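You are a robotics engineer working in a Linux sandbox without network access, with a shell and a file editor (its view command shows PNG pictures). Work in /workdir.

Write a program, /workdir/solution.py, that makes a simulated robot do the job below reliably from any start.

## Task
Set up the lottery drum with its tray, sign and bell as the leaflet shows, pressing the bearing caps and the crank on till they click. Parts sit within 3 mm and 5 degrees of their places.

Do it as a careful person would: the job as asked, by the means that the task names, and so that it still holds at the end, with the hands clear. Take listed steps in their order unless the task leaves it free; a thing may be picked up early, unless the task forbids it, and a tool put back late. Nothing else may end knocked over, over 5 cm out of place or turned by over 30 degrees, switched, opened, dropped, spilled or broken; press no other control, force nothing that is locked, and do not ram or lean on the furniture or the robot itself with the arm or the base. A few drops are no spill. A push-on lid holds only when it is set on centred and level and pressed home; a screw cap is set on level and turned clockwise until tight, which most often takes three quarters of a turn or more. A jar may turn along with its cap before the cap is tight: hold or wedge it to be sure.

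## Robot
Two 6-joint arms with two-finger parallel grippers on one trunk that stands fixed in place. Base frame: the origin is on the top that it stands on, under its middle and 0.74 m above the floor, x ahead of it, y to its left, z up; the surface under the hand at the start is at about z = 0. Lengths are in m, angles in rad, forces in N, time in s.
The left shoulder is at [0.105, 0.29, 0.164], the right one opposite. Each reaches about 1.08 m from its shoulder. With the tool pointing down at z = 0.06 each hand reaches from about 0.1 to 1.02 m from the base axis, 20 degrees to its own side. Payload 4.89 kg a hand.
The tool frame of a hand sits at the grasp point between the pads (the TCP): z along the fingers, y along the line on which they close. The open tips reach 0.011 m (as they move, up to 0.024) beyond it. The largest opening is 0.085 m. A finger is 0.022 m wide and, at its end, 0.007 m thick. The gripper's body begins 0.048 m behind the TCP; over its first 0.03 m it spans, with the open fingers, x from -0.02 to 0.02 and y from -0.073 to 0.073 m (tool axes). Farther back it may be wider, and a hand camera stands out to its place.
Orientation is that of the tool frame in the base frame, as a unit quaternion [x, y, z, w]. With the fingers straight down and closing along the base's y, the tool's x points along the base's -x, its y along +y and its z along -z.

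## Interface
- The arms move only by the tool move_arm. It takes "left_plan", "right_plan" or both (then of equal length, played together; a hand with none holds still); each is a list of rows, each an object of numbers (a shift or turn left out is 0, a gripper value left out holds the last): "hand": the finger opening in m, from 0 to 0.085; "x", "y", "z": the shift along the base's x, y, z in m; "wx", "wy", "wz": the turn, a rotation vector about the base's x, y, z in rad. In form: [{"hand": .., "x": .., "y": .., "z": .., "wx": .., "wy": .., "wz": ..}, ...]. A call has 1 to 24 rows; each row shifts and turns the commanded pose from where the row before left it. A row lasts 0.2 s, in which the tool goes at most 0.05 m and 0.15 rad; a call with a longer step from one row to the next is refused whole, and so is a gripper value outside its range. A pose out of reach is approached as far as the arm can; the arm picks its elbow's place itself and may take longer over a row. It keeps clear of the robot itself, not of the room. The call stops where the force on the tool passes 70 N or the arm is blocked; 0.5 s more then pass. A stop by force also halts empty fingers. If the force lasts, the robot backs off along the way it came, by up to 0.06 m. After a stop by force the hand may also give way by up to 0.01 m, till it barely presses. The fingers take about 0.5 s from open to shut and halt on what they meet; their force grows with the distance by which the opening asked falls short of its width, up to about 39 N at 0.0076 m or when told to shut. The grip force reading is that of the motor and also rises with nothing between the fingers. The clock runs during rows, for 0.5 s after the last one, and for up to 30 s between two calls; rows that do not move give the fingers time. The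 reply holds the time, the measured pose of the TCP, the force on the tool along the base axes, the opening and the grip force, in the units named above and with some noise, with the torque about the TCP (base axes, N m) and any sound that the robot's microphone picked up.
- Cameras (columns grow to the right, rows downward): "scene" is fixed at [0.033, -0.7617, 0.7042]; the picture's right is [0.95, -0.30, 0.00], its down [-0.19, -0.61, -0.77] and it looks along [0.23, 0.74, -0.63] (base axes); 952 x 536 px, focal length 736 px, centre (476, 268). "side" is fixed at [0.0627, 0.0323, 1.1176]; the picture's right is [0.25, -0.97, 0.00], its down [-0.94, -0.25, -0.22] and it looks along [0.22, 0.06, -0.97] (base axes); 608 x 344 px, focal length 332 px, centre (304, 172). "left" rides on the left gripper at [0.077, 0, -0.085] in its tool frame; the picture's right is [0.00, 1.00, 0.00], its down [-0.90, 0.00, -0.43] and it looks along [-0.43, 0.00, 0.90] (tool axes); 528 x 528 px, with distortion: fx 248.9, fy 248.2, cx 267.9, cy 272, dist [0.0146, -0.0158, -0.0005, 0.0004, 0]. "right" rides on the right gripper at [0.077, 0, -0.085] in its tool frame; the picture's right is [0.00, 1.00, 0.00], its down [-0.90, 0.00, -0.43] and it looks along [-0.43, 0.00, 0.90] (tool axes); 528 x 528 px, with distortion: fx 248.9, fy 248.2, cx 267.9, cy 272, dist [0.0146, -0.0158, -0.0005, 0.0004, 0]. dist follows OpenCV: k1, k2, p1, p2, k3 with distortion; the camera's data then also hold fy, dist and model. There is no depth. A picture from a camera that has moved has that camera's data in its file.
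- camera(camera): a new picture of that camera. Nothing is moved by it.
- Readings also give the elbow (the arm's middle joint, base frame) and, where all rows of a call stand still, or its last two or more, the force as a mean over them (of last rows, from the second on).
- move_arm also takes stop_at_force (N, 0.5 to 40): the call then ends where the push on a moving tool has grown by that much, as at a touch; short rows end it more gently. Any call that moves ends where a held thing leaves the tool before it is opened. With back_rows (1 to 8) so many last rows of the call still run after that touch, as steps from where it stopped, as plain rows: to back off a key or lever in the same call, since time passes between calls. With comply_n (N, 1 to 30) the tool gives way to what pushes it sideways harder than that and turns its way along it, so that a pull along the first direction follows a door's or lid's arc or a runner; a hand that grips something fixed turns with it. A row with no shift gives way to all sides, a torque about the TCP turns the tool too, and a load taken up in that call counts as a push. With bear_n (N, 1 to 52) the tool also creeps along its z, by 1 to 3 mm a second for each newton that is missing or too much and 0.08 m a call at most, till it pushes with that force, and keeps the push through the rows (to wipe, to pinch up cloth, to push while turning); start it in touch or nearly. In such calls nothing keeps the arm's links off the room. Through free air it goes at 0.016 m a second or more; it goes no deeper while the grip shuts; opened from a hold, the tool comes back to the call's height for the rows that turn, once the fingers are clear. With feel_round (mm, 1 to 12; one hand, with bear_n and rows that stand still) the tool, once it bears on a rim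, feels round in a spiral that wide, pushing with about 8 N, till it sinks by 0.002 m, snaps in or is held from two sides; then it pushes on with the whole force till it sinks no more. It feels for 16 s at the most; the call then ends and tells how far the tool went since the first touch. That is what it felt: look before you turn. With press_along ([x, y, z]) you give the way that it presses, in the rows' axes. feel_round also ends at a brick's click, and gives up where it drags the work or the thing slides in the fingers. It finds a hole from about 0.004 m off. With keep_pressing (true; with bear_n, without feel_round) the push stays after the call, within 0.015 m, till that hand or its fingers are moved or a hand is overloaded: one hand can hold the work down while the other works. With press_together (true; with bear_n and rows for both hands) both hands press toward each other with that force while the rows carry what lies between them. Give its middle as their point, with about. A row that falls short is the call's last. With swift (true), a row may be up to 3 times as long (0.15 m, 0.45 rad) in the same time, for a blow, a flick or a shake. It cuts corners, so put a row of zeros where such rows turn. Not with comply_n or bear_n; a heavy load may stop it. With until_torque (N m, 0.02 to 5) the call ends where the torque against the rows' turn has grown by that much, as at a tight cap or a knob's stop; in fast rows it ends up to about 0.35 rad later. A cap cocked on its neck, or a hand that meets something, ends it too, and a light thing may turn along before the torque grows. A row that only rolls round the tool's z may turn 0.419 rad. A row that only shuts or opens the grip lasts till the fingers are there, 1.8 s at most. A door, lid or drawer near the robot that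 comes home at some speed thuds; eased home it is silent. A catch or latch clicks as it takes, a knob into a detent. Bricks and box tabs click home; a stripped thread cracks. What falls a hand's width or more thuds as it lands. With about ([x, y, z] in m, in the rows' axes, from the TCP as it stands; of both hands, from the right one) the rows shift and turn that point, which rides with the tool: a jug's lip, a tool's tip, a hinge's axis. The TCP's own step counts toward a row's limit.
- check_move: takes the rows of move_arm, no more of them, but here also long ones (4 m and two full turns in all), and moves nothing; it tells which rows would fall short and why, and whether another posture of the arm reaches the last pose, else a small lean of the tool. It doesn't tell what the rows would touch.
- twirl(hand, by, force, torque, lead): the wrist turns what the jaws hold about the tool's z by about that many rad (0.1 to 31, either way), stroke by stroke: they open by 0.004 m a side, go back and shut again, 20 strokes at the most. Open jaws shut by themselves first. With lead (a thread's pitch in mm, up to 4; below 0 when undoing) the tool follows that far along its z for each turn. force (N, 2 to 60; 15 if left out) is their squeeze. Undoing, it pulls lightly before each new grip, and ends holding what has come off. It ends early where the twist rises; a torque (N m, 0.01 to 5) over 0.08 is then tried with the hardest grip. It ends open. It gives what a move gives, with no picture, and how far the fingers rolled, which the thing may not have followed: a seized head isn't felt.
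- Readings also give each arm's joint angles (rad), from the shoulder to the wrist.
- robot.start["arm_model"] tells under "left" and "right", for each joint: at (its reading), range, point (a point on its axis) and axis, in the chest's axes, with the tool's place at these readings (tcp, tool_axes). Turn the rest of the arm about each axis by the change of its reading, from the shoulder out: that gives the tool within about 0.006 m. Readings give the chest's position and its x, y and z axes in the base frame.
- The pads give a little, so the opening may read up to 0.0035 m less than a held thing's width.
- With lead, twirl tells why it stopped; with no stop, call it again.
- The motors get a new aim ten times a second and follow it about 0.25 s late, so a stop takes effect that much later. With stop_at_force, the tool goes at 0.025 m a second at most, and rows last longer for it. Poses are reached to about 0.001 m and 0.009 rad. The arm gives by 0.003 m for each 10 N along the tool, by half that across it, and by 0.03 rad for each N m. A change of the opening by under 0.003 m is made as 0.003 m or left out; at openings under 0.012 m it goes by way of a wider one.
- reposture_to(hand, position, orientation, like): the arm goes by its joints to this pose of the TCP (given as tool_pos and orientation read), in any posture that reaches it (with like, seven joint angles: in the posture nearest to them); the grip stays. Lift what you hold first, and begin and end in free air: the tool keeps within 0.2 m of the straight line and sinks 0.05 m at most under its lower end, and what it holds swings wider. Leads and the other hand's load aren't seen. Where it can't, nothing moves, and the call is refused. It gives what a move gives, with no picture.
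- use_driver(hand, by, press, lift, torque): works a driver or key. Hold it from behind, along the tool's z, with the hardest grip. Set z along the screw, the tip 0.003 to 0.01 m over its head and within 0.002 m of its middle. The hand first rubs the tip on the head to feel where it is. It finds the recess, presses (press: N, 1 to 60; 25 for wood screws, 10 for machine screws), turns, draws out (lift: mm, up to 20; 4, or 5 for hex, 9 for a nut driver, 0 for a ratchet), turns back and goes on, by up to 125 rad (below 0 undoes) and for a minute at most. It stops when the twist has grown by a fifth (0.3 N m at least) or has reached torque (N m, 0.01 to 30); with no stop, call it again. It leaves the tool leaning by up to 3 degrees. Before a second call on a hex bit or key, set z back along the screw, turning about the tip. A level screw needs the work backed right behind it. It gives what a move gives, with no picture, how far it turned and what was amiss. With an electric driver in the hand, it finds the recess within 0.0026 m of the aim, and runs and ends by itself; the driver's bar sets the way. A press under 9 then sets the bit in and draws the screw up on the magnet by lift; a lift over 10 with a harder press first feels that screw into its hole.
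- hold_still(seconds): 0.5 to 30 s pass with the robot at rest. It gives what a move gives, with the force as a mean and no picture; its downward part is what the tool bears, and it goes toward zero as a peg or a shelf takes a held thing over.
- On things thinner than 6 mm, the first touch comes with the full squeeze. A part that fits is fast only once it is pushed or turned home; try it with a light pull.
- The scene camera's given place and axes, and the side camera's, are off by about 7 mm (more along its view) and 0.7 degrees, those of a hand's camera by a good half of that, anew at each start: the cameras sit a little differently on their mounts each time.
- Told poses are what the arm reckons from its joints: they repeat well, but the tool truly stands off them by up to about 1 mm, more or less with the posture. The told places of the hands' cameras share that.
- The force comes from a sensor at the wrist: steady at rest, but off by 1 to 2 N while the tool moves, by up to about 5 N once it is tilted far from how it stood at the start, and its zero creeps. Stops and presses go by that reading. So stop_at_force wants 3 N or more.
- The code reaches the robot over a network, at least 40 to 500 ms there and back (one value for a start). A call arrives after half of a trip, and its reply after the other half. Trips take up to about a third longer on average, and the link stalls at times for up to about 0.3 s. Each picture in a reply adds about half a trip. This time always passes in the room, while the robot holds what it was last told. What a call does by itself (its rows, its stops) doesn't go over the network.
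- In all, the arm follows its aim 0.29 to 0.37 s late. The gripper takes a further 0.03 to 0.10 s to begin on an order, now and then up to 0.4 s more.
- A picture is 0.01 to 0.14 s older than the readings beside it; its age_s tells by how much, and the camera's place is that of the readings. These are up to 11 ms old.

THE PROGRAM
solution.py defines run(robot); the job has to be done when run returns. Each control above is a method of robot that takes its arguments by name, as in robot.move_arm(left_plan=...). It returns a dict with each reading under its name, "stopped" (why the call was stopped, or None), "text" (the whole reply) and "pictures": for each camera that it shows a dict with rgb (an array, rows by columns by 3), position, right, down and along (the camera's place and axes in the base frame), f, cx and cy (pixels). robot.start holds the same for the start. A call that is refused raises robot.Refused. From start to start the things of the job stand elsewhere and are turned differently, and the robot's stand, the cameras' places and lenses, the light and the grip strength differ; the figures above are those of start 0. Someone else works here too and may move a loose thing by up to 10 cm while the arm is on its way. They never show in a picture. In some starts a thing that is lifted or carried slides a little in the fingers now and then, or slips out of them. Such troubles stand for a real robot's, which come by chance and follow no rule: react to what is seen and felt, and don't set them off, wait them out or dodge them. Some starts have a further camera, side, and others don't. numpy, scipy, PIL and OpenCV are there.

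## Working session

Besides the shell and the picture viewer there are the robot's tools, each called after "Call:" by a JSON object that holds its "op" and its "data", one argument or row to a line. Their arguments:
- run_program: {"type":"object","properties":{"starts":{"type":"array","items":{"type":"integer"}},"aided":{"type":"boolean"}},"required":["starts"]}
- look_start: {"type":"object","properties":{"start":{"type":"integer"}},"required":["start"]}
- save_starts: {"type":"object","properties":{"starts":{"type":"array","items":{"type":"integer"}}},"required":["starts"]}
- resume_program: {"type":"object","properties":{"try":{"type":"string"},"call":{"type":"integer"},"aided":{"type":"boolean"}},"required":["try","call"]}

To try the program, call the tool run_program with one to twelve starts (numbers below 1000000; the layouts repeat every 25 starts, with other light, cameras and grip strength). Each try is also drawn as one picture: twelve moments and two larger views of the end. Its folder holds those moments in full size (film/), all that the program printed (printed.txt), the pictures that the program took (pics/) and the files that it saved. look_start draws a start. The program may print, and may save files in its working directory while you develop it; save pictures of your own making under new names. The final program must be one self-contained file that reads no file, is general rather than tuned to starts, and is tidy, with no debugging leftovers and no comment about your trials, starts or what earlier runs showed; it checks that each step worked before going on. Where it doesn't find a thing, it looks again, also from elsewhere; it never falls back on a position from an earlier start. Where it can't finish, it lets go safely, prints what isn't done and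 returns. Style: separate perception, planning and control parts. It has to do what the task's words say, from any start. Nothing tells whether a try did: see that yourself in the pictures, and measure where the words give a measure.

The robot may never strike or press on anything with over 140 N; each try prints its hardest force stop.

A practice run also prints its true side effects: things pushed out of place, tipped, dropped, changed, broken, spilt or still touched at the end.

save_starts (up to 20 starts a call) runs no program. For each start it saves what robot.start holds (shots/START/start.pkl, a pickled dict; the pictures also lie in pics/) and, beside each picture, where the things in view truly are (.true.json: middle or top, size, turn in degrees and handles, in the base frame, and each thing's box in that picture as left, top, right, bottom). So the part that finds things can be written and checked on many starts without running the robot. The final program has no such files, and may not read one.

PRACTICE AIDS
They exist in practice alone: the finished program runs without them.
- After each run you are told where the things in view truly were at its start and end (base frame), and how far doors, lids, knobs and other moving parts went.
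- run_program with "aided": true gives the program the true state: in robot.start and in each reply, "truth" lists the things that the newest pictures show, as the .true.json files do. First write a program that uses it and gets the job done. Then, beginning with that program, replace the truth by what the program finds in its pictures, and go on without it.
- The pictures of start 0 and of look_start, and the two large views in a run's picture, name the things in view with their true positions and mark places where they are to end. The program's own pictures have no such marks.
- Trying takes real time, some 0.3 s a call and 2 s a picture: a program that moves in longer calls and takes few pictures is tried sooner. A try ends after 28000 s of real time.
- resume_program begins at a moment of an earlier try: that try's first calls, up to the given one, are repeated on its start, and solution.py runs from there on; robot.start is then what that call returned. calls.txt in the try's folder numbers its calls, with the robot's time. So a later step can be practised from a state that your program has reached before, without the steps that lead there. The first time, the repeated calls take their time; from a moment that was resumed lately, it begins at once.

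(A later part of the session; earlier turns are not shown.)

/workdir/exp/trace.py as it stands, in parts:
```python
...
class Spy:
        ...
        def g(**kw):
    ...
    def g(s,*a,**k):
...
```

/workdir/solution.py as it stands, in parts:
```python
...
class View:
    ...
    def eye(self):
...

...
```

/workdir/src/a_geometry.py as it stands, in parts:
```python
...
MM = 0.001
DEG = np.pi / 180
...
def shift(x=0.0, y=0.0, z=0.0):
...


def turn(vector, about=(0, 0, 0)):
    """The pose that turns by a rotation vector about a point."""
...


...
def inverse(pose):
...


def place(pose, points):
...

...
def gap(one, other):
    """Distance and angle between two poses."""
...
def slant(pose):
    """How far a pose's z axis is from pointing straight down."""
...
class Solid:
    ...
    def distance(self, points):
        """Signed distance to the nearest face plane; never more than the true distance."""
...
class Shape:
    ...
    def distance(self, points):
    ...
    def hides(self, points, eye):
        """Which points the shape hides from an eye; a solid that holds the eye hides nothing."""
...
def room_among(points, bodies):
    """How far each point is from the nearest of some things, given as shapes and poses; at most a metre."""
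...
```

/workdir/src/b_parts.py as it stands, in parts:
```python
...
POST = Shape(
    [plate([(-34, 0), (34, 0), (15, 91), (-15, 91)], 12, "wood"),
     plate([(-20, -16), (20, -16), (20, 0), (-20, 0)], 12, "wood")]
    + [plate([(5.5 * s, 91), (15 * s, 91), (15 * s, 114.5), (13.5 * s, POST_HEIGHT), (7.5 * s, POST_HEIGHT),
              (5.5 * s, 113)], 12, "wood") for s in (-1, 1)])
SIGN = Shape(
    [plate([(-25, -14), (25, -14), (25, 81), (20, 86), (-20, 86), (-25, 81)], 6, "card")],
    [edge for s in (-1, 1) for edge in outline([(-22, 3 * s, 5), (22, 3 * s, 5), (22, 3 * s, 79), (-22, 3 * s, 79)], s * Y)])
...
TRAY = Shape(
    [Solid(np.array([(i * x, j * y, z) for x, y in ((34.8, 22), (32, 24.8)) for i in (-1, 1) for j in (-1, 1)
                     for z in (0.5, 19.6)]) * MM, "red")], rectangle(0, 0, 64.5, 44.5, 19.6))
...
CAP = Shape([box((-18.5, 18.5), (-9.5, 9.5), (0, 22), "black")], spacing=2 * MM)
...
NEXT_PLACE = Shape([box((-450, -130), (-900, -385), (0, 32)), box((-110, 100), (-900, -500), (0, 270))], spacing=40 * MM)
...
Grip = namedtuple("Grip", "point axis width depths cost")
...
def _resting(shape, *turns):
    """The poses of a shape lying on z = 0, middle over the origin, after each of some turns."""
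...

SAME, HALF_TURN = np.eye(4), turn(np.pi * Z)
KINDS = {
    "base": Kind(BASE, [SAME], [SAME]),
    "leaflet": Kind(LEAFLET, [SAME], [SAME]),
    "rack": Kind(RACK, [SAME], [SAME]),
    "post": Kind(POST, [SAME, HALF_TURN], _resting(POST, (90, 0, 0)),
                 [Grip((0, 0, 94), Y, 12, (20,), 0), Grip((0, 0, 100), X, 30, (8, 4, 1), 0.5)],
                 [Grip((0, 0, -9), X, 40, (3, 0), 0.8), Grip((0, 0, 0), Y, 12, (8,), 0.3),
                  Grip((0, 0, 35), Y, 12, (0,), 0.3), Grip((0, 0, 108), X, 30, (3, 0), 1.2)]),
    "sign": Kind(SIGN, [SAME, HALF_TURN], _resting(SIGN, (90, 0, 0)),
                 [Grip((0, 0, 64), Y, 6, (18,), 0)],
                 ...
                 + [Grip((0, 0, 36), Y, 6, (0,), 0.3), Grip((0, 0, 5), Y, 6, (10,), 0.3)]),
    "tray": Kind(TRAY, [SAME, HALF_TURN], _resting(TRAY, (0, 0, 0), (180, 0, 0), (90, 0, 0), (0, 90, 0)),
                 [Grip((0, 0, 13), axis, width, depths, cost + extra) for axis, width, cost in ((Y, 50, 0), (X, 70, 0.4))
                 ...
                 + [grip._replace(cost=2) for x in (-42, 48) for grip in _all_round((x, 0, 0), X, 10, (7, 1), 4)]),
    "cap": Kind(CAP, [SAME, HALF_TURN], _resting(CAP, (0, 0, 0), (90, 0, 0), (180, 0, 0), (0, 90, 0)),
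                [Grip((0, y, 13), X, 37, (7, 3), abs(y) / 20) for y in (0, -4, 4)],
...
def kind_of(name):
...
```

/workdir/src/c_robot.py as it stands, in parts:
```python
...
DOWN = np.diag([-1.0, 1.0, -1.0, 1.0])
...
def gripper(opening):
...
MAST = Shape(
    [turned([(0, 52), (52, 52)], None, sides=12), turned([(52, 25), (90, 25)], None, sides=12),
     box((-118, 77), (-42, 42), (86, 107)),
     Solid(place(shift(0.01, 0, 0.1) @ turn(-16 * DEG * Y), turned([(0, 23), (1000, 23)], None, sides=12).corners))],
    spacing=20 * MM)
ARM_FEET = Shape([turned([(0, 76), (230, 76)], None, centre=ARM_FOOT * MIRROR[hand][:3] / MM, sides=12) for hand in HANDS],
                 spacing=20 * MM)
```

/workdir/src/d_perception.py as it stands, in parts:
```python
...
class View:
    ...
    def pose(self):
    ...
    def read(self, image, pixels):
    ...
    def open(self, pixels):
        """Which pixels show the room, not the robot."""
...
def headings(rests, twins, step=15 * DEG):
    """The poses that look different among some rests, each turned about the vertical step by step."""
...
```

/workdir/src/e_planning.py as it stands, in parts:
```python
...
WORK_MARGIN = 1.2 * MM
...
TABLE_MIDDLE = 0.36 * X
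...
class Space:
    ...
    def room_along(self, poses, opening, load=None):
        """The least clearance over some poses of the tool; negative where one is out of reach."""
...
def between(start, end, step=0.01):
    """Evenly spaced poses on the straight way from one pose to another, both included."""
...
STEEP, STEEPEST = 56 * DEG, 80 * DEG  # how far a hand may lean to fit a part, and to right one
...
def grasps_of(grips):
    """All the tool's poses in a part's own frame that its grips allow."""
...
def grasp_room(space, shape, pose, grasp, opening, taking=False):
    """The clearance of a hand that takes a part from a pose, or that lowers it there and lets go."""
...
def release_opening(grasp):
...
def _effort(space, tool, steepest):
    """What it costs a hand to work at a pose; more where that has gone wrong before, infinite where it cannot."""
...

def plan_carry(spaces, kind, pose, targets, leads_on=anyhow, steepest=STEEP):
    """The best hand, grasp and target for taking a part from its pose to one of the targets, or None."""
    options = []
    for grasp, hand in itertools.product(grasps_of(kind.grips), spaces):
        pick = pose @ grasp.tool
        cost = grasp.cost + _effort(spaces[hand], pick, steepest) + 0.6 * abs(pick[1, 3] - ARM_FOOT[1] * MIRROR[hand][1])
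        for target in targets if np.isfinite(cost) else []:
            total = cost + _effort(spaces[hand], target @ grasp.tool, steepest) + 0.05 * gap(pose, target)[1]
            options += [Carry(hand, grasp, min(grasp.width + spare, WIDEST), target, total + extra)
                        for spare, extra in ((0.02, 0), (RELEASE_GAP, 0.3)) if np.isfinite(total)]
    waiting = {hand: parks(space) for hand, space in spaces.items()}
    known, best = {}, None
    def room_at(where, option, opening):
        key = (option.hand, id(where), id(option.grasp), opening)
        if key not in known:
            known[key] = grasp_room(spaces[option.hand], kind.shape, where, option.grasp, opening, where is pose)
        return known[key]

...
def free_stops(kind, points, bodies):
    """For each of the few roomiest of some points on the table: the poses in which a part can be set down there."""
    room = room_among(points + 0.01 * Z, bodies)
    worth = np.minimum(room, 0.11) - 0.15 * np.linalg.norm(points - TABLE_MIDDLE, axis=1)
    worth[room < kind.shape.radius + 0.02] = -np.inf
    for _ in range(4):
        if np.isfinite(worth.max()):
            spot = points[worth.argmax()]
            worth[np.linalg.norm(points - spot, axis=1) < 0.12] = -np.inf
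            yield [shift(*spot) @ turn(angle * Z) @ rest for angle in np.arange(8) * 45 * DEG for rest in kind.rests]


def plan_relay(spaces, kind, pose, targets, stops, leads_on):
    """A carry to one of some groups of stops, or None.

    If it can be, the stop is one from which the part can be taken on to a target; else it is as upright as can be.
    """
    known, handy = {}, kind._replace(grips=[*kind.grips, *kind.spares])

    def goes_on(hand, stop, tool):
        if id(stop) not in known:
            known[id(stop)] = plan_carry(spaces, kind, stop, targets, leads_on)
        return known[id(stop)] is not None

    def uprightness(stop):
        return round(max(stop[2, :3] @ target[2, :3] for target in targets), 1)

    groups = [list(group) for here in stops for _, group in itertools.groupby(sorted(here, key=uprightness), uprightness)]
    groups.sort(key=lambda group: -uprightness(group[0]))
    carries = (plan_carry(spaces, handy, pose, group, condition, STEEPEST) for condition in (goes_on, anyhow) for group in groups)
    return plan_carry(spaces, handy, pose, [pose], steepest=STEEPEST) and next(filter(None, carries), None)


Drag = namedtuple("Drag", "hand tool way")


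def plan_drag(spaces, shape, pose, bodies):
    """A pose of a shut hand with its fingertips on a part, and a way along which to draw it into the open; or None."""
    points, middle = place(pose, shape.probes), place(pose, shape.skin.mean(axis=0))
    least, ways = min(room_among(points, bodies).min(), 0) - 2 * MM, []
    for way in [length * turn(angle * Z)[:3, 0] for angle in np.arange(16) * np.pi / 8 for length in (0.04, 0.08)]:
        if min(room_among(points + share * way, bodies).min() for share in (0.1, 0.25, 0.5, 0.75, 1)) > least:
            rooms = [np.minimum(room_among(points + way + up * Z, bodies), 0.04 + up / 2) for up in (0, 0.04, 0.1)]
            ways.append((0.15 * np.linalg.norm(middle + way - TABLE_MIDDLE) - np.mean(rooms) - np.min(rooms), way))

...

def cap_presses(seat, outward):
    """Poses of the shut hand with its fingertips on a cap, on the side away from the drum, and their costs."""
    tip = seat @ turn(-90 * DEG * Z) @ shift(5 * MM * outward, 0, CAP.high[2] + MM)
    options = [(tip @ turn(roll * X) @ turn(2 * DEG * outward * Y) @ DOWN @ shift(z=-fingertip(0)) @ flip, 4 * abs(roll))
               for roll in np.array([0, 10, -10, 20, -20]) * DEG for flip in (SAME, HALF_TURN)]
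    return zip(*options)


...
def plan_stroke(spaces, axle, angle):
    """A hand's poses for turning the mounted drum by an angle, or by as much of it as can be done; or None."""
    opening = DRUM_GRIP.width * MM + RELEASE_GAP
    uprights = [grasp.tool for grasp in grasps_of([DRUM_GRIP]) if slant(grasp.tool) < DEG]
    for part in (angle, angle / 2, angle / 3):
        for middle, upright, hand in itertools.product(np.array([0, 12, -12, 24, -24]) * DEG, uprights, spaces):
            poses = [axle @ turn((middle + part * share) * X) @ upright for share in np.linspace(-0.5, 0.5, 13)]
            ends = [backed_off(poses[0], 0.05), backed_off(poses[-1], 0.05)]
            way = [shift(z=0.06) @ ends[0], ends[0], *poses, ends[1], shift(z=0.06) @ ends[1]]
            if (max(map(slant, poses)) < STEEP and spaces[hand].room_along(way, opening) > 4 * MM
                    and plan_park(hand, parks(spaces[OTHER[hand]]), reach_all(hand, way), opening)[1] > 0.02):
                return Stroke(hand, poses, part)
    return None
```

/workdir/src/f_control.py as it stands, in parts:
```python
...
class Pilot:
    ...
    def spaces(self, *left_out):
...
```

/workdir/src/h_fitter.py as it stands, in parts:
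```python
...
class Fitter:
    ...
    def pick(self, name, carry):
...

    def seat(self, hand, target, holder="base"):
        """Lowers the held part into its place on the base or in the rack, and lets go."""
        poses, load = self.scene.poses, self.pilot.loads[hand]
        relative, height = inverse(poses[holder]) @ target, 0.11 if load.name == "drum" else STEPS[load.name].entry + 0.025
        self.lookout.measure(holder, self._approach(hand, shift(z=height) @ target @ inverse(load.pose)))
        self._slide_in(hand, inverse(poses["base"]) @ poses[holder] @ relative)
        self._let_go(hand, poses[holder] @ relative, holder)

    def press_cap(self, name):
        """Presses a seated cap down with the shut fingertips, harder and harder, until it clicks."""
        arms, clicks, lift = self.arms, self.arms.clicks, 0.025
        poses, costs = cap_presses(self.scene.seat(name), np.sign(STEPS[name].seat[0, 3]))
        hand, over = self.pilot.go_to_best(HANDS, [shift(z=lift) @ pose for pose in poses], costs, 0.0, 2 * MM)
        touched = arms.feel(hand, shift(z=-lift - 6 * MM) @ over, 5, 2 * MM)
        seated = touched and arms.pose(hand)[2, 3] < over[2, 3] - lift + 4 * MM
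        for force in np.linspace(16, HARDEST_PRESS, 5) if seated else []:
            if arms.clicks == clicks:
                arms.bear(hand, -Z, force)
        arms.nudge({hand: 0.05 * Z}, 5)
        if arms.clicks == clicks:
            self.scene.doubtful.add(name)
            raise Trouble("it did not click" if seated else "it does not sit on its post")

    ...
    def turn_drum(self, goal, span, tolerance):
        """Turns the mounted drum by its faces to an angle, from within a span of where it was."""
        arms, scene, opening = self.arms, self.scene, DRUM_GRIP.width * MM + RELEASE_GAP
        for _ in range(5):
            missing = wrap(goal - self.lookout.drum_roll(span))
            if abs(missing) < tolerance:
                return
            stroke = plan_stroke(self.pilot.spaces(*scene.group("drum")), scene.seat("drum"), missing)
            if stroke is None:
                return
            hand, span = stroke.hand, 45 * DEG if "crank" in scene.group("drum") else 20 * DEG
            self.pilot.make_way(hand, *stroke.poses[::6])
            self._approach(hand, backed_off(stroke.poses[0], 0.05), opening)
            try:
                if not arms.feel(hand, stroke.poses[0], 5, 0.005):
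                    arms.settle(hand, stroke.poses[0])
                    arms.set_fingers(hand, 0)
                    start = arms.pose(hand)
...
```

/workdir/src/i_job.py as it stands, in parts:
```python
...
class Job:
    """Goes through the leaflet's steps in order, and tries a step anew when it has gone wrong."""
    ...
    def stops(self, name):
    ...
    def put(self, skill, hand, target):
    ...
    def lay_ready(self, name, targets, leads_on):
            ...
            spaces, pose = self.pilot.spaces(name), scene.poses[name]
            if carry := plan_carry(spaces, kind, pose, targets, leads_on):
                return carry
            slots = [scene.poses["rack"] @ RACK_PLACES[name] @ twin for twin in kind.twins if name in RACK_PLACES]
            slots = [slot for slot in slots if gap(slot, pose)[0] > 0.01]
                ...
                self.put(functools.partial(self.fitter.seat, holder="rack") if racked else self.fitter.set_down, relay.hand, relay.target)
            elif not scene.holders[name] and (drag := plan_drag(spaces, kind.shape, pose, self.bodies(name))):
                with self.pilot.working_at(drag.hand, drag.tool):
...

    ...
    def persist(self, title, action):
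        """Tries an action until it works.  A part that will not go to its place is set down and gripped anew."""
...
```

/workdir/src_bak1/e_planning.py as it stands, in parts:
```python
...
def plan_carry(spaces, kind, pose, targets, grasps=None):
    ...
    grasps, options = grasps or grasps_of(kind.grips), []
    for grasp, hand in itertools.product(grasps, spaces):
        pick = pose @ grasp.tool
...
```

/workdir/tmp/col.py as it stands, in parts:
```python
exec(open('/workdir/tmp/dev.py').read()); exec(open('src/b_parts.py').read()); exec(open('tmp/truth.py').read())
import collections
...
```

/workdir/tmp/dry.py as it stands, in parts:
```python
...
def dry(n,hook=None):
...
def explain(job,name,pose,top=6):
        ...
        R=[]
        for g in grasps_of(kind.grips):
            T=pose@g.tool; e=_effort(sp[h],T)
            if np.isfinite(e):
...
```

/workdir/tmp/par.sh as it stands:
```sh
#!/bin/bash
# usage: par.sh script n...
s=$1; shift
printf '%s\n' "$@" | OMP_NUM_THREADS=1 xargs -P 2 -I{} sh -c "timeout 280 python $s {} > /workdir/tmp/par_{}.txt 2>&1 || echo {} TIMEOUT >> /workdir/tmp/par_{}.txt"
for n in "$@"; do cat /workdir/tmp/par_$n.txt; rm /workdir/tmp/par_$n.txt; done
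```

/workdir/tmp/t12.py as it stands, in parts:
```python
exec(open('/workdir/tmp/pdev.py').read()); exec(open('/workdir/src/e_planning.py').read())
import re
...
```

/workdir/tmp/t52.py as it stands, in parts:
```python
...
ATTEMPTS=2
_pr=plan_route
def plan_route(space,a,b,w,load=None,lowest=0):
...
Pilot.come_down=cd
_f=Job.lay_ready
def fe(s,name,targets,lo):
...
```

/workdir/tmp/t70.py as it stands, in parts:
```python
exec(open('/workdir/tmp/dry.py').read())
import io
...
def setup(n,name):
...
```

```bash
cd /workdir && cat > tmp/top.py <<'E'
def topview(job,mark=None,size=560):
    im=np.full((size,size*3//2,3),255,np.uint8); k=size/0.9
    def px(p): return np.rint(np.c_[size*3/4-p[:,1]*k,size*0.87-p[:,0]*k]).astype(np.int32)
    sc=job.scene; B=[(n,kind_of(n).shape,p) for n,p in sc.poses.items()]+[('',MAST,SAME),('',ARM_FEET,SAME),('next',NEXT_PLACE,sc.poses['leaflet'])]
    for n,sh,p in B:
        for so in sh.solids: cv2.polylines(im,[cv2.convexHull(px(place(p,so.corners)))],True,(0,0,255) if n==mark else (90,90,90),1,cv2.LINE_AA)
        if not sc.holders.get(n): cv2.putText(im,n,tuple(map(int,px(place(p,sh.centre)[None])[0])),0,0.4,(255,0,0),1)
    for w in sc.walls:
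        o=-w[3]*w[:3]; t=np.cross(w[:3],Z); cv2.polylines(im,[px(np.array([o-2*t,o+2*t]))],False,(0,150,0),1)
    return im
E
cat > tmp/t72.py <<'E'
exec(open('/workdir/tmp/t70.py').read()); exec(open('/workdir/tmp/top.py').read())
ims=[]
for a in sys.argv[1:]:
    n,name=a.split(':'); job,_=setup(int(n),name); ims.append(topview(job,name))
while len(ims)%2: ims.append(0*ims[0])
cv2.imwrite('/workdir/tmp/o.png',np.vstack([np.hstack(ims[i:i+2]) for i in range(0,len(ims),2)]))
E
python tmp/t72.py "1:sign" "2:post 2" "3:post 2" "3:cap 2" 3:bell "0:cap 1"
```

```text
(no output)
```

View /workdir/tmp/o.png

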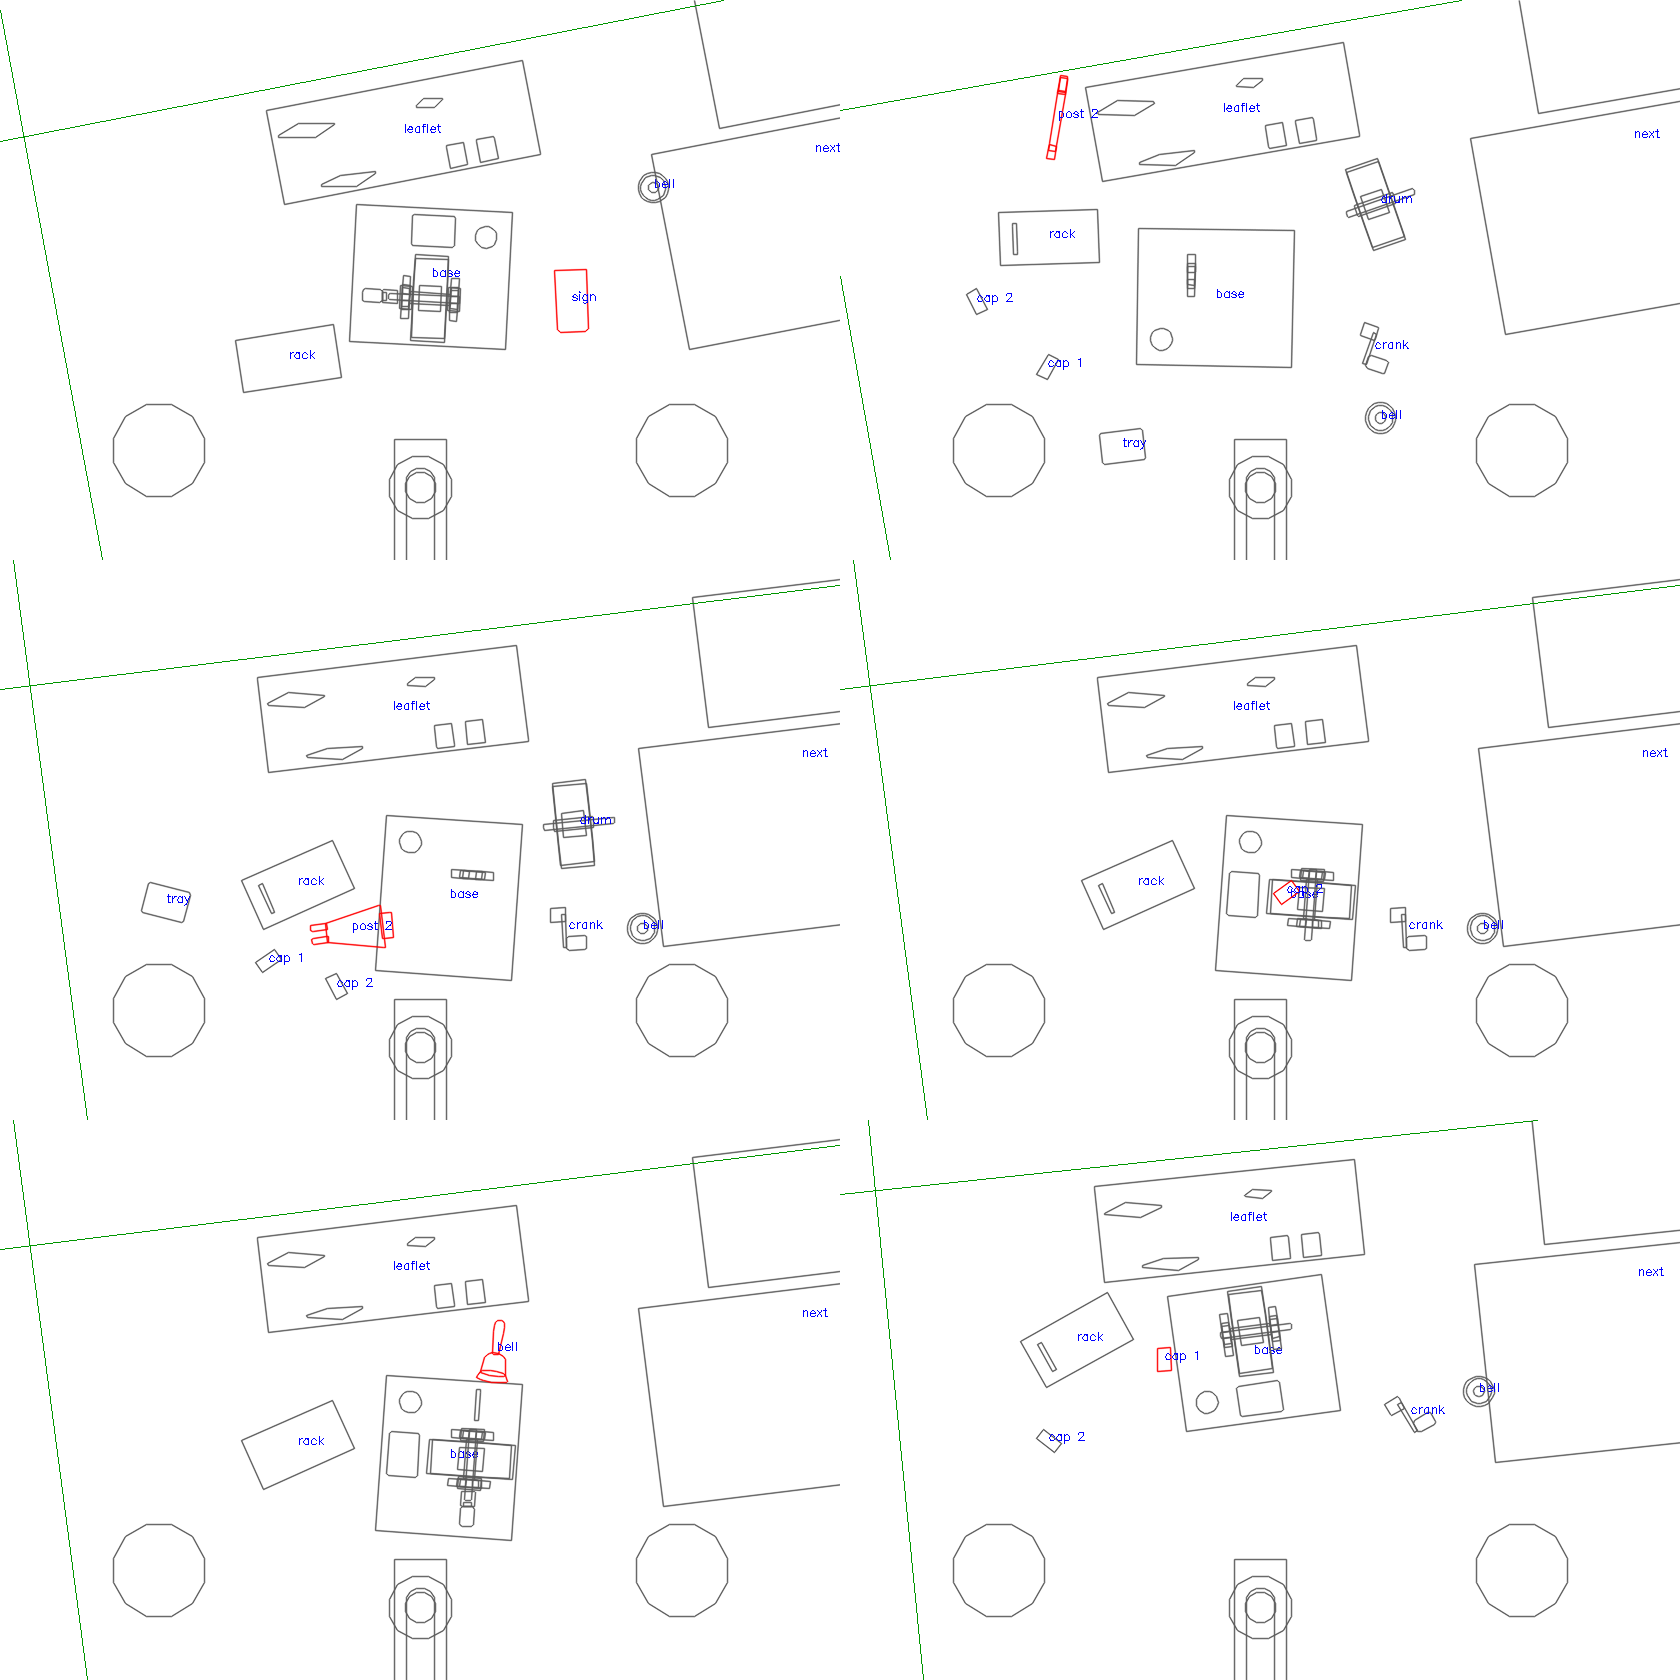

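```bash
cd /workdir && python - <<'E'
p='src/b_parts.py'; s=open(p).read()
s=s.replace("_resting(POST, (90, 0, 0)),","_resting(POST, (90, 0, 0), (-90, 0, 0), (0, 0, 0)),").replace("_resting(SIGN, (90, 0, 0)),","_resting(SIGN, (90, 0, 0), (-90, 0, 0), (0, 0, 0), (0, 90, 0), (0, -90, 0)),")
s=s.replace("_resting(TRAY, (0, 0, 0), (180, 0, 0), (90, 0, 0), (0, 90, 0))","_resting(TRAY, *SIX_SIDES)").replace("_resting(CAP, (0, 0, 0), (90, 0, 0), (180, 0, 0), (0, 90, 0))","_resting(CAP, *SIX_SIDES)")
s=s.replace("SAME, HALF_TURN = np.eye(4), turn(np.pi * Z)\n","SAME, HALF_TURN = np.eye(4), turn(np.pi * Z)\nSIX_SIDES = ((0, 0, 0), (90, 0, 0), (-90, 0, 0), (0, 90, 0), (0, -90, 0), (180, 0, 0))\n")
s=s.replace("_resting(POST, (90, 0, 0), (-90, 0, 0), (0, 0, 0))","_resting(POST, *SIX_SIDES[:3])").replace("_resting(SIGN, (90, 0, 0), (-90, 0, 0), (0, 0, 0), (0, 90, 0), (0, -90, 0))","_resting(SIGN, *SIX_SIDES[:5])")
open(p,'w').write(s)

p='src/e_planning.py'; s=open(p).read()
s=s.replace("def plan_carry(spaces, kind, pose, targets,","def plan_carry(spaces, shape, grasps, pose, targets,").replace("itertools.product(grasps_of(kind.grips), spaces)","itertools.product(grasps, spaces)").replace("grasp_room(spaces[option.hand], kind.shape,","grasp_room(spaces[option.hand], shape,")
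a=s.index('    known, handy = {}'); b=s.index('Drag = namedtuple')
s=s[:a]+'''    def usable(grips, places, steepest):
        return [grasp for grasp in grasps_of(grips) if any(
            slant(where @ grasp.tool) < steepest and grasp_room(space, kind.shape, where, grasp, release_opening(grasp), True) > WORK_MARGIN
            for where in places for space in spaces.values())]

    taking, fitting, known = usable([*kind.grips, *kind.spares], [pose], STEEPEST), usable(kind.grips, targets, STEEP), {}

    def goes_on(hand, stop, tool):
        if id(stop) not in known:
            known[id(stop)] = plan_carry(spaces, kind.shape, fitting, stop, targets, leads_on)
        return known[id(stop)] is not None

    def differs(hand, stop, tool):
        return gap(stop, pose)[1] > 60 * DEG

    def uprightness(stop):
        return round(max(stop[2, :3] @ target[2, :3] for target in targets), 1)

    groups = [list(group) for here in stops for _, group in itertools.groupby(sorted(here, key=uprightness), uprightness)]
    groups.sort(key=lambda group: -uprightness(group[0]))
    return next(filter(None, (plan_carry(spaces, kind.shape, taking, pose, group, condition, STEEPEST)
                              for condition in (goes_on, differs) for group in groups)), None)


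'''+s[b:]
open(p,'w').write(s)

p='src/h_fitter.py'; s=open(p).read()
a=s.index('    def seat(self'); b=s.index('    def press_cap')
old=open('src_bak7/h_fitter.py').read()
s=s[:a]+old[old.index('    def seat(self'):old.index('    def press_cap')]+s[b:]
open(p,'w').write(s)

p='src/i_job.py'; s=open(p).read()
a=s.index('            slots = [scene'); b=s.index('            elif not scene.holders')
s=s[:a]+'''            if relay := plan_relay(spaces, kind, pose, targets, self.stops(name), leads_on):
                self.pick(name, relay)
                self.put(self.fitter.set_down, relay.hand, relay.target)
'''+s[b:]
s=s.replace("plan_carry(spaces, kind, pose, targets, leads_on)","plan_carry(spaces, kind.shape, grasps_of(kind.grips), pose, targets, leads_on)")
open(p,'w').write(s)
p='tmp/dry.py'; s=open(p).read()
s=s.replace("for g in grasps_of(kind.grips):\n            T=pose@g.tool; e=_effort(sp[h],T)","for g in grasps_of([*kind.grips,*kind.spares]):\n            T=pose@g.tool; e=_effort(sp[h],T,STEEPEST)")
open(p,'w').write(s)
E
tmp/par.sh tmp/t70.py 0 1 2 3 4 5
```

```text
0 post 1 tilt   0 [0.46 0.19 0.07] OK   1s l/12/0-0°/0.2 
0 tray   tilt   0 [ 0.18 -0.04  0.01] OK   1s r/50/0-0°/1.1 
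0 cap 1  tilt  90 [0.4  0.15 0.01] OK   7s l/37/0-0°/1.0 l/37/45-45°/2.8 
0 sign   tilt   7 [0.4  0.35 0.06] OK   1s l/6/7-0°/0.3 
0 bell   tilt 101 [ 0.42 -0.33  0.02] OK   8s r/16/26-75°/3.2 r/16/0-0°/0.2 
0 crank  tilt  90 [ 0.38 -0.14  0.02] OK   6s roll 90 r/22/29-0°/1.4 roll 0 
0 drum   tilt 149 [0.37 0.22 0.05] OK   5s r/10/56-69°/5.3 r/54/0-0°/0.3 
0 post 2 tilt  76 [0.49 0.23 0.03] OK   1s l/30/32-45°/2.5 
0 cap 2 collides
1 post 1 tilt   0 [0.22 0.16 0.07] OK   1s r/12/0-0°/0.7 
1 cap 1  tilt   0 [0.44 0.15 0.01] OK   2s l/37/15-15°/1.9 
1 sign   tilt  90 [ 0.3  -0.24  0.  ] OK   98s l/50/0-0°/1.8 r/50/15-75°/4.1 r/6/0-0°/0.1 
1 crank  tilt  90 [ 0.24 -0.17  0.01] OK   14s drag[ 6 -6] roll 110 l/22/0-20°/1.1 roll -0 
1 drum   tilt  34 [ 0.28 -0.54  0.07] OK   16s r/10/77-52°/6.2 l/54/0-0°/0.1 
2 post 1 tilt   0 [0.4  0.28 0.07] OK   1s l/12/0-0°/0.4 
2 tray   tilt   0 [0.12 0.19 0.01] OK   1s r/50/0-0°/1.2 
2 cap 1 collides
2 sign   tilt  90 [0.42 0.31 0.03] OK   33s l/50/21-0°/2.3 r/50/15-75°/3.6 r/6/0-0°/0.2 
2 bell   tilt   0 [ 0.16 -0.11  0.05] OK   1s r/16/0-0°/0.2 
2 crank  tilt  90 [ 0.23 -0.17  0.01] OK   4s roll -90 r/22/0-0°/0.6 roll -0 
2 drum   tilt 149 [ 0.51 -0.23  0.05] OK   3s r/10/41-52°/4.1 r/54/0-0°/0.2 
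2 post 2 tilt  99 [0.6  0.33 0.02] FAIL 22s drag[-3  3] drag[4 0] drag[-4  0] drag[4 0] drag[-4  0] drag[4 0] drag[-4  0] drag[4 0] drag[-4  0] drag[4 0] post 2: no hand can take it to its place. post 2: no hand can take it to its place. 
2 cap 2  tilt   0 [0.25 0.29 0.01] OK   2s r/37/15-15°/1.8 
3 post 1 tilt   0 [0.28 0.15 0.07] OK   1s r/12/0-0°/1.0 
3 sign   tilt 150 [0.44 0.22 0.06] OK   7s r/6/30-30°/2.3 l/6/45-45°/2.2 
3 bell   tilt 101 [ 0.41 -0.12  0.02] OK   51s l/13/9-4°/0.9 l/13/30-75°/3.6 r/16/0-0°/0.4 
3 crank  tilt  90 [ 0.01 -0.21  0.01] OK   5s roll -90 l/22/0-0°/0.7 roll -0 
3 drum   tilt  90 [ 0.28 -0.13  0.09] OK   0s r/54/0-0°/0.2 
3 post 2 tilt 101 [0.19 0.11 0.02] OK   11s r/30/11-0°/2.0 r/30/15-75°/4.2 l/12/0-0°/0.1 
3 cap 2  tilt  90 [ 0.25 -0.04  0.03] FAIL 20s cap 2: no hand can take it to its place. cap 2: no hand can take it to its place. 
4 post 1 tilt  90 [0.45 0.09 0.03] OK   12s l/30/0-0°/2.3 l/30/0-0°/1.3 r/30/15-75°/4.2 l/12/0-0°/0.1 
4 cap 1  tilt   0 [0.12 0.15 0.01] OK   1s r/37/15-15°/1.7 
4 sign   tilt   0 [0.24 0.31 0.06] OK   1s r/6/0-0°/0.5 
4 bell   tilt 101 [ 0.19 -0.56  0.02] OK   27s r/16/19-19°/2.1 l/13/30-75°/3.5 r/16/0-0°/0.3 
4 crank  tilt  90 [ 0.11 -0.21  0.01] OK   13s roll 70 l/22/0-20°/1.1 roll 0 
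4 drum   tilt  90 [ 0.43 -0.22  0.07] OK   0s r/54/0-0°/0.1 
4 post 2 tilt 103 [0.37 0.19 0.02] FAIL 60s drag[6 6] l/30/0-0°/1.8 l/30/0-0°/1.3 l/30/0-0°/1.3 l/30/0-0°/1.3 l/30/0-0°/1.3 l/30/0-0°/1.3 l/30/0-0°/1.3 l/30/0-0°/1.3 l/30/0-0°/1.3 post 2: no hand can take it to its place. post 2: no hand can take it to its place. 
4 cap 2  tilt   0 [ 0.23 -0.05  0.01] OK   2s r/37/15-15°/1.6 
5 post 1 tilt   0 [0.51 0.39 0.07] OK   1s l/12/0-0°/0.3 
5 tray   tilt  90 [0.45 0.81 0.02] OK   29s drag[ 0 -8] l/70/0-0°/0.7 r/70/60-30°/3.7 r/50/0-0°/1.1 tray: there is no free way for the left hand. 
5 cap 1  tilt  90 [0.45 0.44 0.01] OK   5s l/37/0-0°/0.7 l/37/45-45°/2.7 
5 sign   tilt  90 [ 0.4   0.38 -0.  ] OK   9s drag[-6  6] r/50/15-75°/5.2 r/6/0-0°/0.3 
5 bell   tilt 101 [ 0.07 -0.01  0.02] FAIL 31s bell: no hand can take it to its place. bell: no hand can take it to its place. 
5 crank  tilt  90 [0.12 0.12 0.01] OK   6s roll -90 r/22/0-0°/0.6 roll -0 
5 drum   tilt  18 [0.44 0.05 0.05] OK   4s r/10/48-60°/4.6 r/54/0-0°/0.3 
5 post 2 tilt  51 [0.57 0.41 0.08] OK   3s l/12/7-45°/1.3 r/12/0-0°/0.8 
5 cap 2  tilt   0 [0.38 0.29 0.03] OK   7s l/19/15-15°/1.9 r/37/15-15°/1.5 
```

```bash
cd /workdir && python - <<'E'
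p='src/b_parts.py'; s=open(p).read()
s=s.replace("Grip((0, 0, 100), X, 30, (8, 4, 1), 0.5)],","Grip((0, 0, 100), X, 30, (8, 4, 1), 0.5), Grip((0, 0, 96), X, 30, (-2, -5), 1.25)],")
open(p,'w').write(s)
p='src/e_planning.py'; s=open(p).read()
a=s.index('def plan_relay'); b=s.index('Drag = namedtuple')
s=s[:a]+'''def plan_relay(spaces, kind, pose, targets, stops, leads_on):
    """A carry to one of some groups of stops, from which the part can be taken on to a target or else be righted; or None."""
    def usable(grips, places, steepest):
        return [grasp for grasp in grasps_of(grips) if any(
            grasp_room(space, kind.shape, where, grasp, release_opening(grasp), True) > WORK_MARGIN
            for where in places if slant(where @ grasp.tool) < steepest for space in spaces.values())]

    def uprightness(stop):
        return round(max(stop[2, :3] @ target[2, :3] for target in targets), 1)

    def carry_to(groups, grasps, goals, *terms):
        known = {}

        def goes_on(hand, stop, tool):
            if id(stop) not in known:
                known[id(stop)] = plan_carry(spaces, kind.shape, grasps, stop, goals, *terms)
            return known[id(stop)] is not None

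        return next(filter(None, (plan_carry(spaces, kind.shape, taking, pose, group, goes_on, STEEPEST) for group in groups)), None)

    grips = [*kind.grips, *kind.spares]
    taking = usable(grips, [pose], STEEPEST)
    stops = [list(group) for here in stops for _, group in itertools.groupby(sorted(here, key=uprightness), uprightness)]
    stops.sort(key=lambda group: -uprightness(group[0]))
    if not taking or not stops:
        return None
    return (carry_to(stops, usable(kind.grips, targets, STEEP), targets, leads_on)
            or carry_to([group for group in stops if uprightness(group[0]) < 0.9], usable(grips, stops[0], STEEPEST), stops[0], anyhow, STEEPEST))


'''+s[b:]
s=s.replace("yield [shift(*spot) @ turn(angle * Z) @ rest for angle in np.arange(8) * 45 * DEG for rest in kind.rests]","yield [shift(*spot) @ rest for rest in headings(kind.rests, [SAME], 45 * DEG)]")
open(p,'w').write(s)
E
tmp/par.sh tmp/t70.py 1:sign 4:post 6 7 8 9 10 11
```

```text
1 sign   tilt  90 [ 0.3  -0.24  0.  ] OK   97s l/50/0-0°/1.8 l/50/15-75°/4.1 l/6/0-0°/0.5 
4 post 1 tilt  90 [0.45 0.09 0.03] OK   4s l/30/0-0°/1.7 l/30/45-45°/4.2 
4 post 2 tilt 103 [0.37 0.19 0.02] OK   12s l/30/18-30°/3.4 l/30/30-60°/4.5 l/12/0-0°/0.1 
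6 post 1 tilt   0 [0.42 0.16 0.09] OK   1s l/12/0-0°/0.2 
6 tray   tilt   0 [0.22 0.2  0.01] OK   1s l/50/0-0°/1.2 
6 cap 1  tilt  90 [ 0.33 -0.02  0.03] OK   7s r/37/15-15°/1.5 r/37/45-45°/3.1 
6 sign   tilt  90 [0.46 0.18 0.03] OK   4s r/50/14-75°/3.9 r/6/0-0°/0.3 
6 bell   tilt   0 [ 0.22 -0.33  0.05] OK   3s l/16/0-0°/0.8 
Traceback (most recent call last):
  File "/workdir/tmp/t70.py", line 18, in <module>
    with contextlib.redirect_stdout(o), contextlib.suppress(Trouble): job.persist(name,functools.partial(job.do_step,name))
                                                                      ~~~~~~~~~~~^^^^^^^^^^^^^^^^^^^^^^^^^^^^^^^^^^^^^^^^^^
  File "i_job", line 146, in persist
  File "i_job", line 159, in do_step
  File "i_job", line 114, in fit_crank
  File "<string>", line 84, in td
  File "h_fitter", line 244, in turn_drum
  File "f_control", line 64, in play
  File "<string>", line 10, in move_arm
  File "<string>", line 18, in move_arm
AssertionError
6 TIMEOUT
7 post 1 tilt  78 [0.28 0.16 0.03] OK   3s l/30/36-45°/3.9 
7 tray   tilt   0 [0.14 0.2  0.01] OK   1s r/50/0-0°/1.2 
7 cap 1  tilt  90 [ 0.1  -0.05  0.01] OK   1s r/37/45-45°/2.7 
7 sign   tilt  90 [0.53 0.4  0.02] OK   2s l/6/44-45°/2.4 r/6/0-0°/0.2 
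7 bell   tilt 100 [ 0.2  -0.14  0.02] OK   32s drag[ 7 -3] r/13/30-75°/3.7 r/16/0-0°/0.1 
7 drum collides
7 post 2 tilt  26 [0.37 0.33 0.08] OK   0s l/12/26-0°/0.9 
7 cap 2  tilt  90 [0.29 0.57 0.01] FAIL 5s l/37/0-0°/0.6 l/37/45-45°/3.4 l/37/45-45°/3.9 cap 2: there is no free way for the left hand. cap 2: there is no free way for the left ha
8 post 1 tilt   0 [0.36 0.08 0.09] OK   1s l/12/0-0°/0.2 
8 tray   tilt   0 [0.2  0.33 0.01] OK   1s r/50/0-0°/1.5 
8 cap 1  tilt   0 [0.41 0.5  0.01] OK   1s l/37/15-15°/1.4 
8 sign   tilt   7 [0.39 0.38 0.06] OK   0s l/6/7-0°/0.3 
8 bell   tilt 101 [ 0.36 -0.21  0.01] OK   7s r/13/41-60°/2.8 r/16/0-0°/0.2 
8 crank  tilt  96 [ 0.18 -0.06  0.02] OK   4s roll -90 r/22/33-0°/1.2 roll -0 MOCK: out of reach left 
8 post 2 tilt  90 [0.48 0.16 0.  ] OK   7s drag[-3 -3] l/30/30-60°/3.7 l/12/0-0°/0.4 
8 cap 2  tilt  90 [0.17 0.29 0.01] OK   7s l/37/30-60°/3.2 r/37/15-15°/1.7 
9 post 1 tilt   0 [0.46 0.01 0.07] OK   1s l/12/0-0°/0.6 
9 tray   tilt   0 [0.3  0.35 0.01] OK   1s r/50/0-0°/1.3 
9 cap 1 collides
9 sign   tilt  90 [ 0.35 -0.05  0.  ] OK   7s drag[ 6 -6] r/50/30-60°/3.5 l/6/0-0°/0.2 
9 crank  tilt  90 [ 0.23 -0.29  0.01] OK   5s roll -90 l/22/0-0°/0.7 roll 0 
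9 drum   tilt  90 [ 0.39 -0.35  0.07] OK   0s r/54/0-0°/0.2 
9 post 2 tilt   0 [0.47 0.07 0.07] OK   0s l/12/0-0°/0.2 
10 post 1 tilt  90 [0.35 0.23 0.03] OK   13s l/30/30-30°/4.0 r/30/30-60°/3.9 l/12/0-0°/0.6 
10 tray   tilt   0 [0.15 0.17 0.01] OK   1s r/50/0-0°/1.2 
10 cap 1  tilt 180 [0.25 0.36 0.01] OK   160s drag[3 7] l/19/45-45°/3.2 r/19/45-45°/3.7 r/37/15-15°/1.5 
10 sign   tilt   0 [0.36 0.35 0.06] OK   1s r/6/0-0°/0.5 
10 bell   tilt  84 [ 0.17 -0.08  0.02] OK   25s drag[ 0 -8] r/13/41-60°/2.5 r/16/0-0°/0.2 
10 crank  tilt  90 [ 0.21 -0.24  0.01] OK   14s roll -90 l/22/0-0°/0.7 roll 0 
10 drum collides
10 post 2 tilt  90 [0.42 0.15 0.01] OK   4s r/30/15-75°/4.9 l/12/0-0°/0.6 
10 cap 2  tilt  90 [0.01 0.11 0.01] OK   5s r/37/15-15°/1.3 r/37/45-45°/2.6 
11 post 1 tilt   0 [0.44 0.26 0.07] OK   1s l/30/0-0°/0.7 
11 tray   tilt   0 [0.28 0.23 0.01] OK   1s l/50/0-0°/1.1 
11 cap 1  tilt  90 [0.23 0.08 0.03] OK   7s r/37/30-60°/3.5 r/37/15-15°/1.5 
11 sign   tilt  90 [ 0.49 -0.01  0.  ] FAIL 32s drag[0 4] drag[0 4] drag[ 0 -4] drag[0 4] drag[ 0 -4] drag[0 4] drag[ 0 -4] drag[0 4] drag[ 0 -4] drag[0 4] sign: no hand can take it to its place. sign: no hand can take it to its place. 
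11 crank  tilt  90 [ 0.15 -0.19  0.01] OK   4s roll -90 l/22/0-0°/0.7 roll -0 
11 drum   tilt  90 [ 0.38 -0.22  0.07] OK   0s r/54/0-0°/0.2 
11 post 2 tilt   0 [0.43 0.28 0.09] OK   0s l/12/0-0°/0.2 
```

```bash
cd /workdir && cat tmp/mock.py && python - <<'E'
p='src/e_planning.py'; s=open(p).read()
a=s.index('def plan_drag'); b=s.index('def cap_presses')
s=s[:a]+'''def _ways_out(points, bodies):
    """The best few level ways along which a part, given by points on it, can slide into the open; each with its cost."""
    least, ways = min(room_among(points, bodies).min(), 0) - 2 * MM, []
    for direction in [turn(angle * Z)[:3, 0] for angle in np.arange(24) * 15 * DEG]:
        options = []
        for way in np.arange(0.01, 0.24, 0.01)[:, None] * direction:
            rooms = [np.minimum(room_among(points + way + up * Z, bodies), 0.04 + up / 2) for up in (0, 0.04, 0.1)]
            if rooms[0].min() < least:
                break
            far = np.linalg.norm(points.mean(axis=0) + way - TABLE_MIDDLE)
            options.append((4 * far + 3 * np.linalg.norm(way) - 25 * (np.mean(rooms) + np.min(rooms)), way))
        ways += sorted(options[2:], key=first)[:1] + options[3:4]
    return sorted(ways, key=first)[:8]


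def plan_drag(spaces, shape, pose, bodies):
    """A pose of a shut hand with its fingertips on a part, and a way along which to draw it into the open; or None."""
    ways, middle = _ways_out(place(pose, shape.probes), bodies), place(pose, shape.skin.mean(axis=0))
    tops = shape.skin[shape.skin_normals @ pose[2, :3] > 0.7]
    tops = place(pose, tops[~shape.hides(tops + MM * pose[2, :3], pose[2, :3])])
    tops = tops[np.unique(np.round((tops - middle) / 0.018), axis=0, return_index=True)[1]]
    tilts, touches = np.array([(0, 0, 0), (0, 25, 0), (0, -25, 0), (20, 0, 0), (-20, 0, 0), (0, 45, 0)]) * DEG, []
    for bearing, tilt, top, hand in itertools.product(np.arange(12) * 30 * DEG, tilts, tops, spaces):
        tool = turn(bearing * Z) @ turn(tilt) @ DOWN
        corners = place(tool, gripper(0).corners)
        tool = shift(*top - corners[corners[:, 2] < corners[:, 2].min() + MM].mean(axis=0)) @ tool
        touches.append((_effort(spaces[hand], tool, STEEP) + 25 * np.linalg.norm((top - middle)[:2]), hand, tool))
    best = np.inf, None
    for cost, hand, tool in sorted(touches, key=first):
        if not ways or cost + ways[0][0] > best[0] - 0.2 or np.isinf(cost):
            break
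        if (spaces[hand].room_along(between(tool, shift(z=0.1) @ tool, 0.035), 0) > 2 * MM
                and shape.distance(place(inverse(pose) @ tool, gripper(0).probes)).min() > -3 * MM):
            best = min([best] + [(cost + extra, Drag(hand, tool, way)) for extra, way in ways
                                 if spaces[hand].room_along(between(tool, shift(*way) @ tool, 0.02), 0) > 2 * MM], key=first)
    return best[1]


'''+s[b:]
s=s.replace("for share in np.linspace(-0.5, 0.5, 13)]","for share in np.linspace(-0.5, 0.5, 17)]")
open(p,'w').write(s)
p='src/h_fitter.py'; s=open(p).read()
s=s.replace("*stroke.poses[::6]","*stroke.poses[::8]")
open(p,'w').write(s)
E
cat > tmp/t73.py <<'E'
src=open('/workdir/tmp/t52.py').read(); exec(open('/workdir/tmp/t70.py').read()); exec(src[src.index('_pr=plan_route'):src.index('_f=Job.lay_ready')]); G=[0]
n,name=sys.argv[1].split(':'); job,_=setup(int(n),name)
_p=print
def print(*a,**k):
    _p(*a,**k)
    if 'MOCK' in str(a[0]): _p([f.name for f in traceback.extract_stack()])
with contextlib.suppress(Trouble): job.persist(name,functools.partial(job.do_step,name))
print(LOGS)
E
python tmp/t73.py "7:cap 2" 2>&1 | tail -20 & python tmp/t73.py "8:crank" 2>&1 | tail; wait;  tmp/par.sh tmp/t70.py 11:sign 2:post2 6:crank 6:drum 6:cap2
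```

```text
import pickle,glob,json,time,sys
class Mock:
    class Refused(Exception): pass
    def __init__(s,n):
        s.start=pickle.load(open(f'/workdir/shots/{n}/start.pkl','rb'))
        T={}
        for f in glob.glob(f'/workdir/shots/{n}/pics/*.true.json'):
            for t in json.load(open(f))['things']: T[(t['name'],tuple(t['centre']))]=t
        s.start['truth']=list(T.values()); s.r=dict(s.start); s.calls=0
        s.P={h:frame(Rotation.from_quat(s.r[h+'_orientation']).as_matrix(),s.r[h+'_tool_pos']) for h in HANDS}
    def move_arm(s,left_plan=None,right_plan=None,**kw):
        s.r=dict(s.r); s.calls+=1
        for h,rows in(('left',left_plan),('right',right_plan)):
            if not rows: continue
            assert 1<=len(rows)<=24
            for r in rows:
                d=np.array([r.get(k,0) for k in('x','y','z')]); w=np.array([r.get(k,0) for k in('wx','wy','wz')])
                assert np.linalg.norm(d)<=0.05 and np.linalg.norm(w)<=0.15
                s.P[h]=shift(*d)@turn(w,s.P[h][:3,3])@s.P[h]
                if 'hand' in r: s.r[h+'_width']=r['hand']
            q=joints_for(h,s.P[h])
            if q is None: print('MOCK: out of reach',h)
            else: s.r[h+'_joint angles']=list(np.insert(q,2,0))
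            s.r[h+'_tool_pos']=list(s.P[h][:3,3]); s.r[h+'_orientation']=list(Rotation.from_matrix(s.P[h][:3,:3]).as_quat())
        s.r['clock']+=0.9+0.2*len(left_plan or right_plan)
        return s.r
    def camera(s,camera): return dict(pictures={camera:s.start['pictures'][camera]},truth=s.start['truth'])
MOCK: out of reach left
['<module>', 'persist', 'do_step', 'fit_crank', 'td', 'turn_drum', '_leave', 'straight', 'play', 'move_arm', 'move_arm', 'print']
['roll -90', 'crank:r/22/33-0°/1.2', 'roll -0']
NO ROUTE left ['cap 2:l/37/45-45°/3.4'] pans [-3.14  3.14] w 0.057 load None ['pick', 'pick', '_approach', 'go_over', 'route']
    [ 0.88  0.46  1.16  1.63  1.57 -1.74] [ 0.39 -0.19  0.28] {'gripper14': 27} rise to 0.30 {'gripper14': 24}
    [1.18 0.88 1.11 1.62 2.28 2.11] [ 0.35 -0.23  0.07] {'self': 28, 'next12': 26, 'otherarm': -2} rise to 0.25 {'self': 28, 'otherarm': 1}
    other [-0.    0.    1.05  1.05  1.57 -0.  ] [ 0.5  -0.29  0.54]
cap 2: there is no free way for the left hand.
NO ROUTE left ['cap 2:l/37/45-45°/3.9'] pans [-3.14  3.14] w 0.057 load None ['pick', 'pick', '_approach', 'go_over', 'route']
    [ 0.88  0.46  1.16  1.63  1.57 -1.74] [ 0.39 -0.19  0.28] {'gripper14': 27} rise to 0.30 {'gripper14': 24}
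    [1.18 0.88 1.11 1.62 2.28 2.11] [ 0.35 -0.23  0.07] {'self': 28, 'next12': 26, 'otherarm': -2} rise to 0.25 {'self': 28, 'otherarm': 1}
    other [-0.    0.    1.05  1.05  1.57 -0.  ] [ 0.5  -0.29  0.54]
cap 2: there is no free way for the left hand.
['cap 2:l/37/0-0°/0.6', 'cap 2:l/37/45-45°/3.4', 'cap 2:l/37/45-45°/3.9']
11 sign   tilt  90 [ 0.49 -0.01  0.  ] FAIL 49s drag[0 3] drag[0 3] drag[ 0 -3] drag[0 3] drag[ 0 -3] drag[0 3] drag[ 0 -3] drag[0 3] drag[ 0 -3] drag[0 3] sign: no hand can take it to its place. sign: no hand can take it to its place. 
2 post 2 tilt  99 [0.6  0.33 0.02] OK   12s drag[-3  1] l/30/30-30°/3.0 r/30/45-45°/4.0 
6 crank  tilt  21 [ 0.16 -0.29  0.02] OK   4s roll -110 r/22/49-48°/2.4 roll -0 
6 drum   tilt  90 [ 0.38 -0.27  0.07] OK   1s r/54/15-30°/1.0 
6 cap 2  tilt   0 [0.33 0.2  0.01] OK   2s l/37/15-15°/1.6 
```

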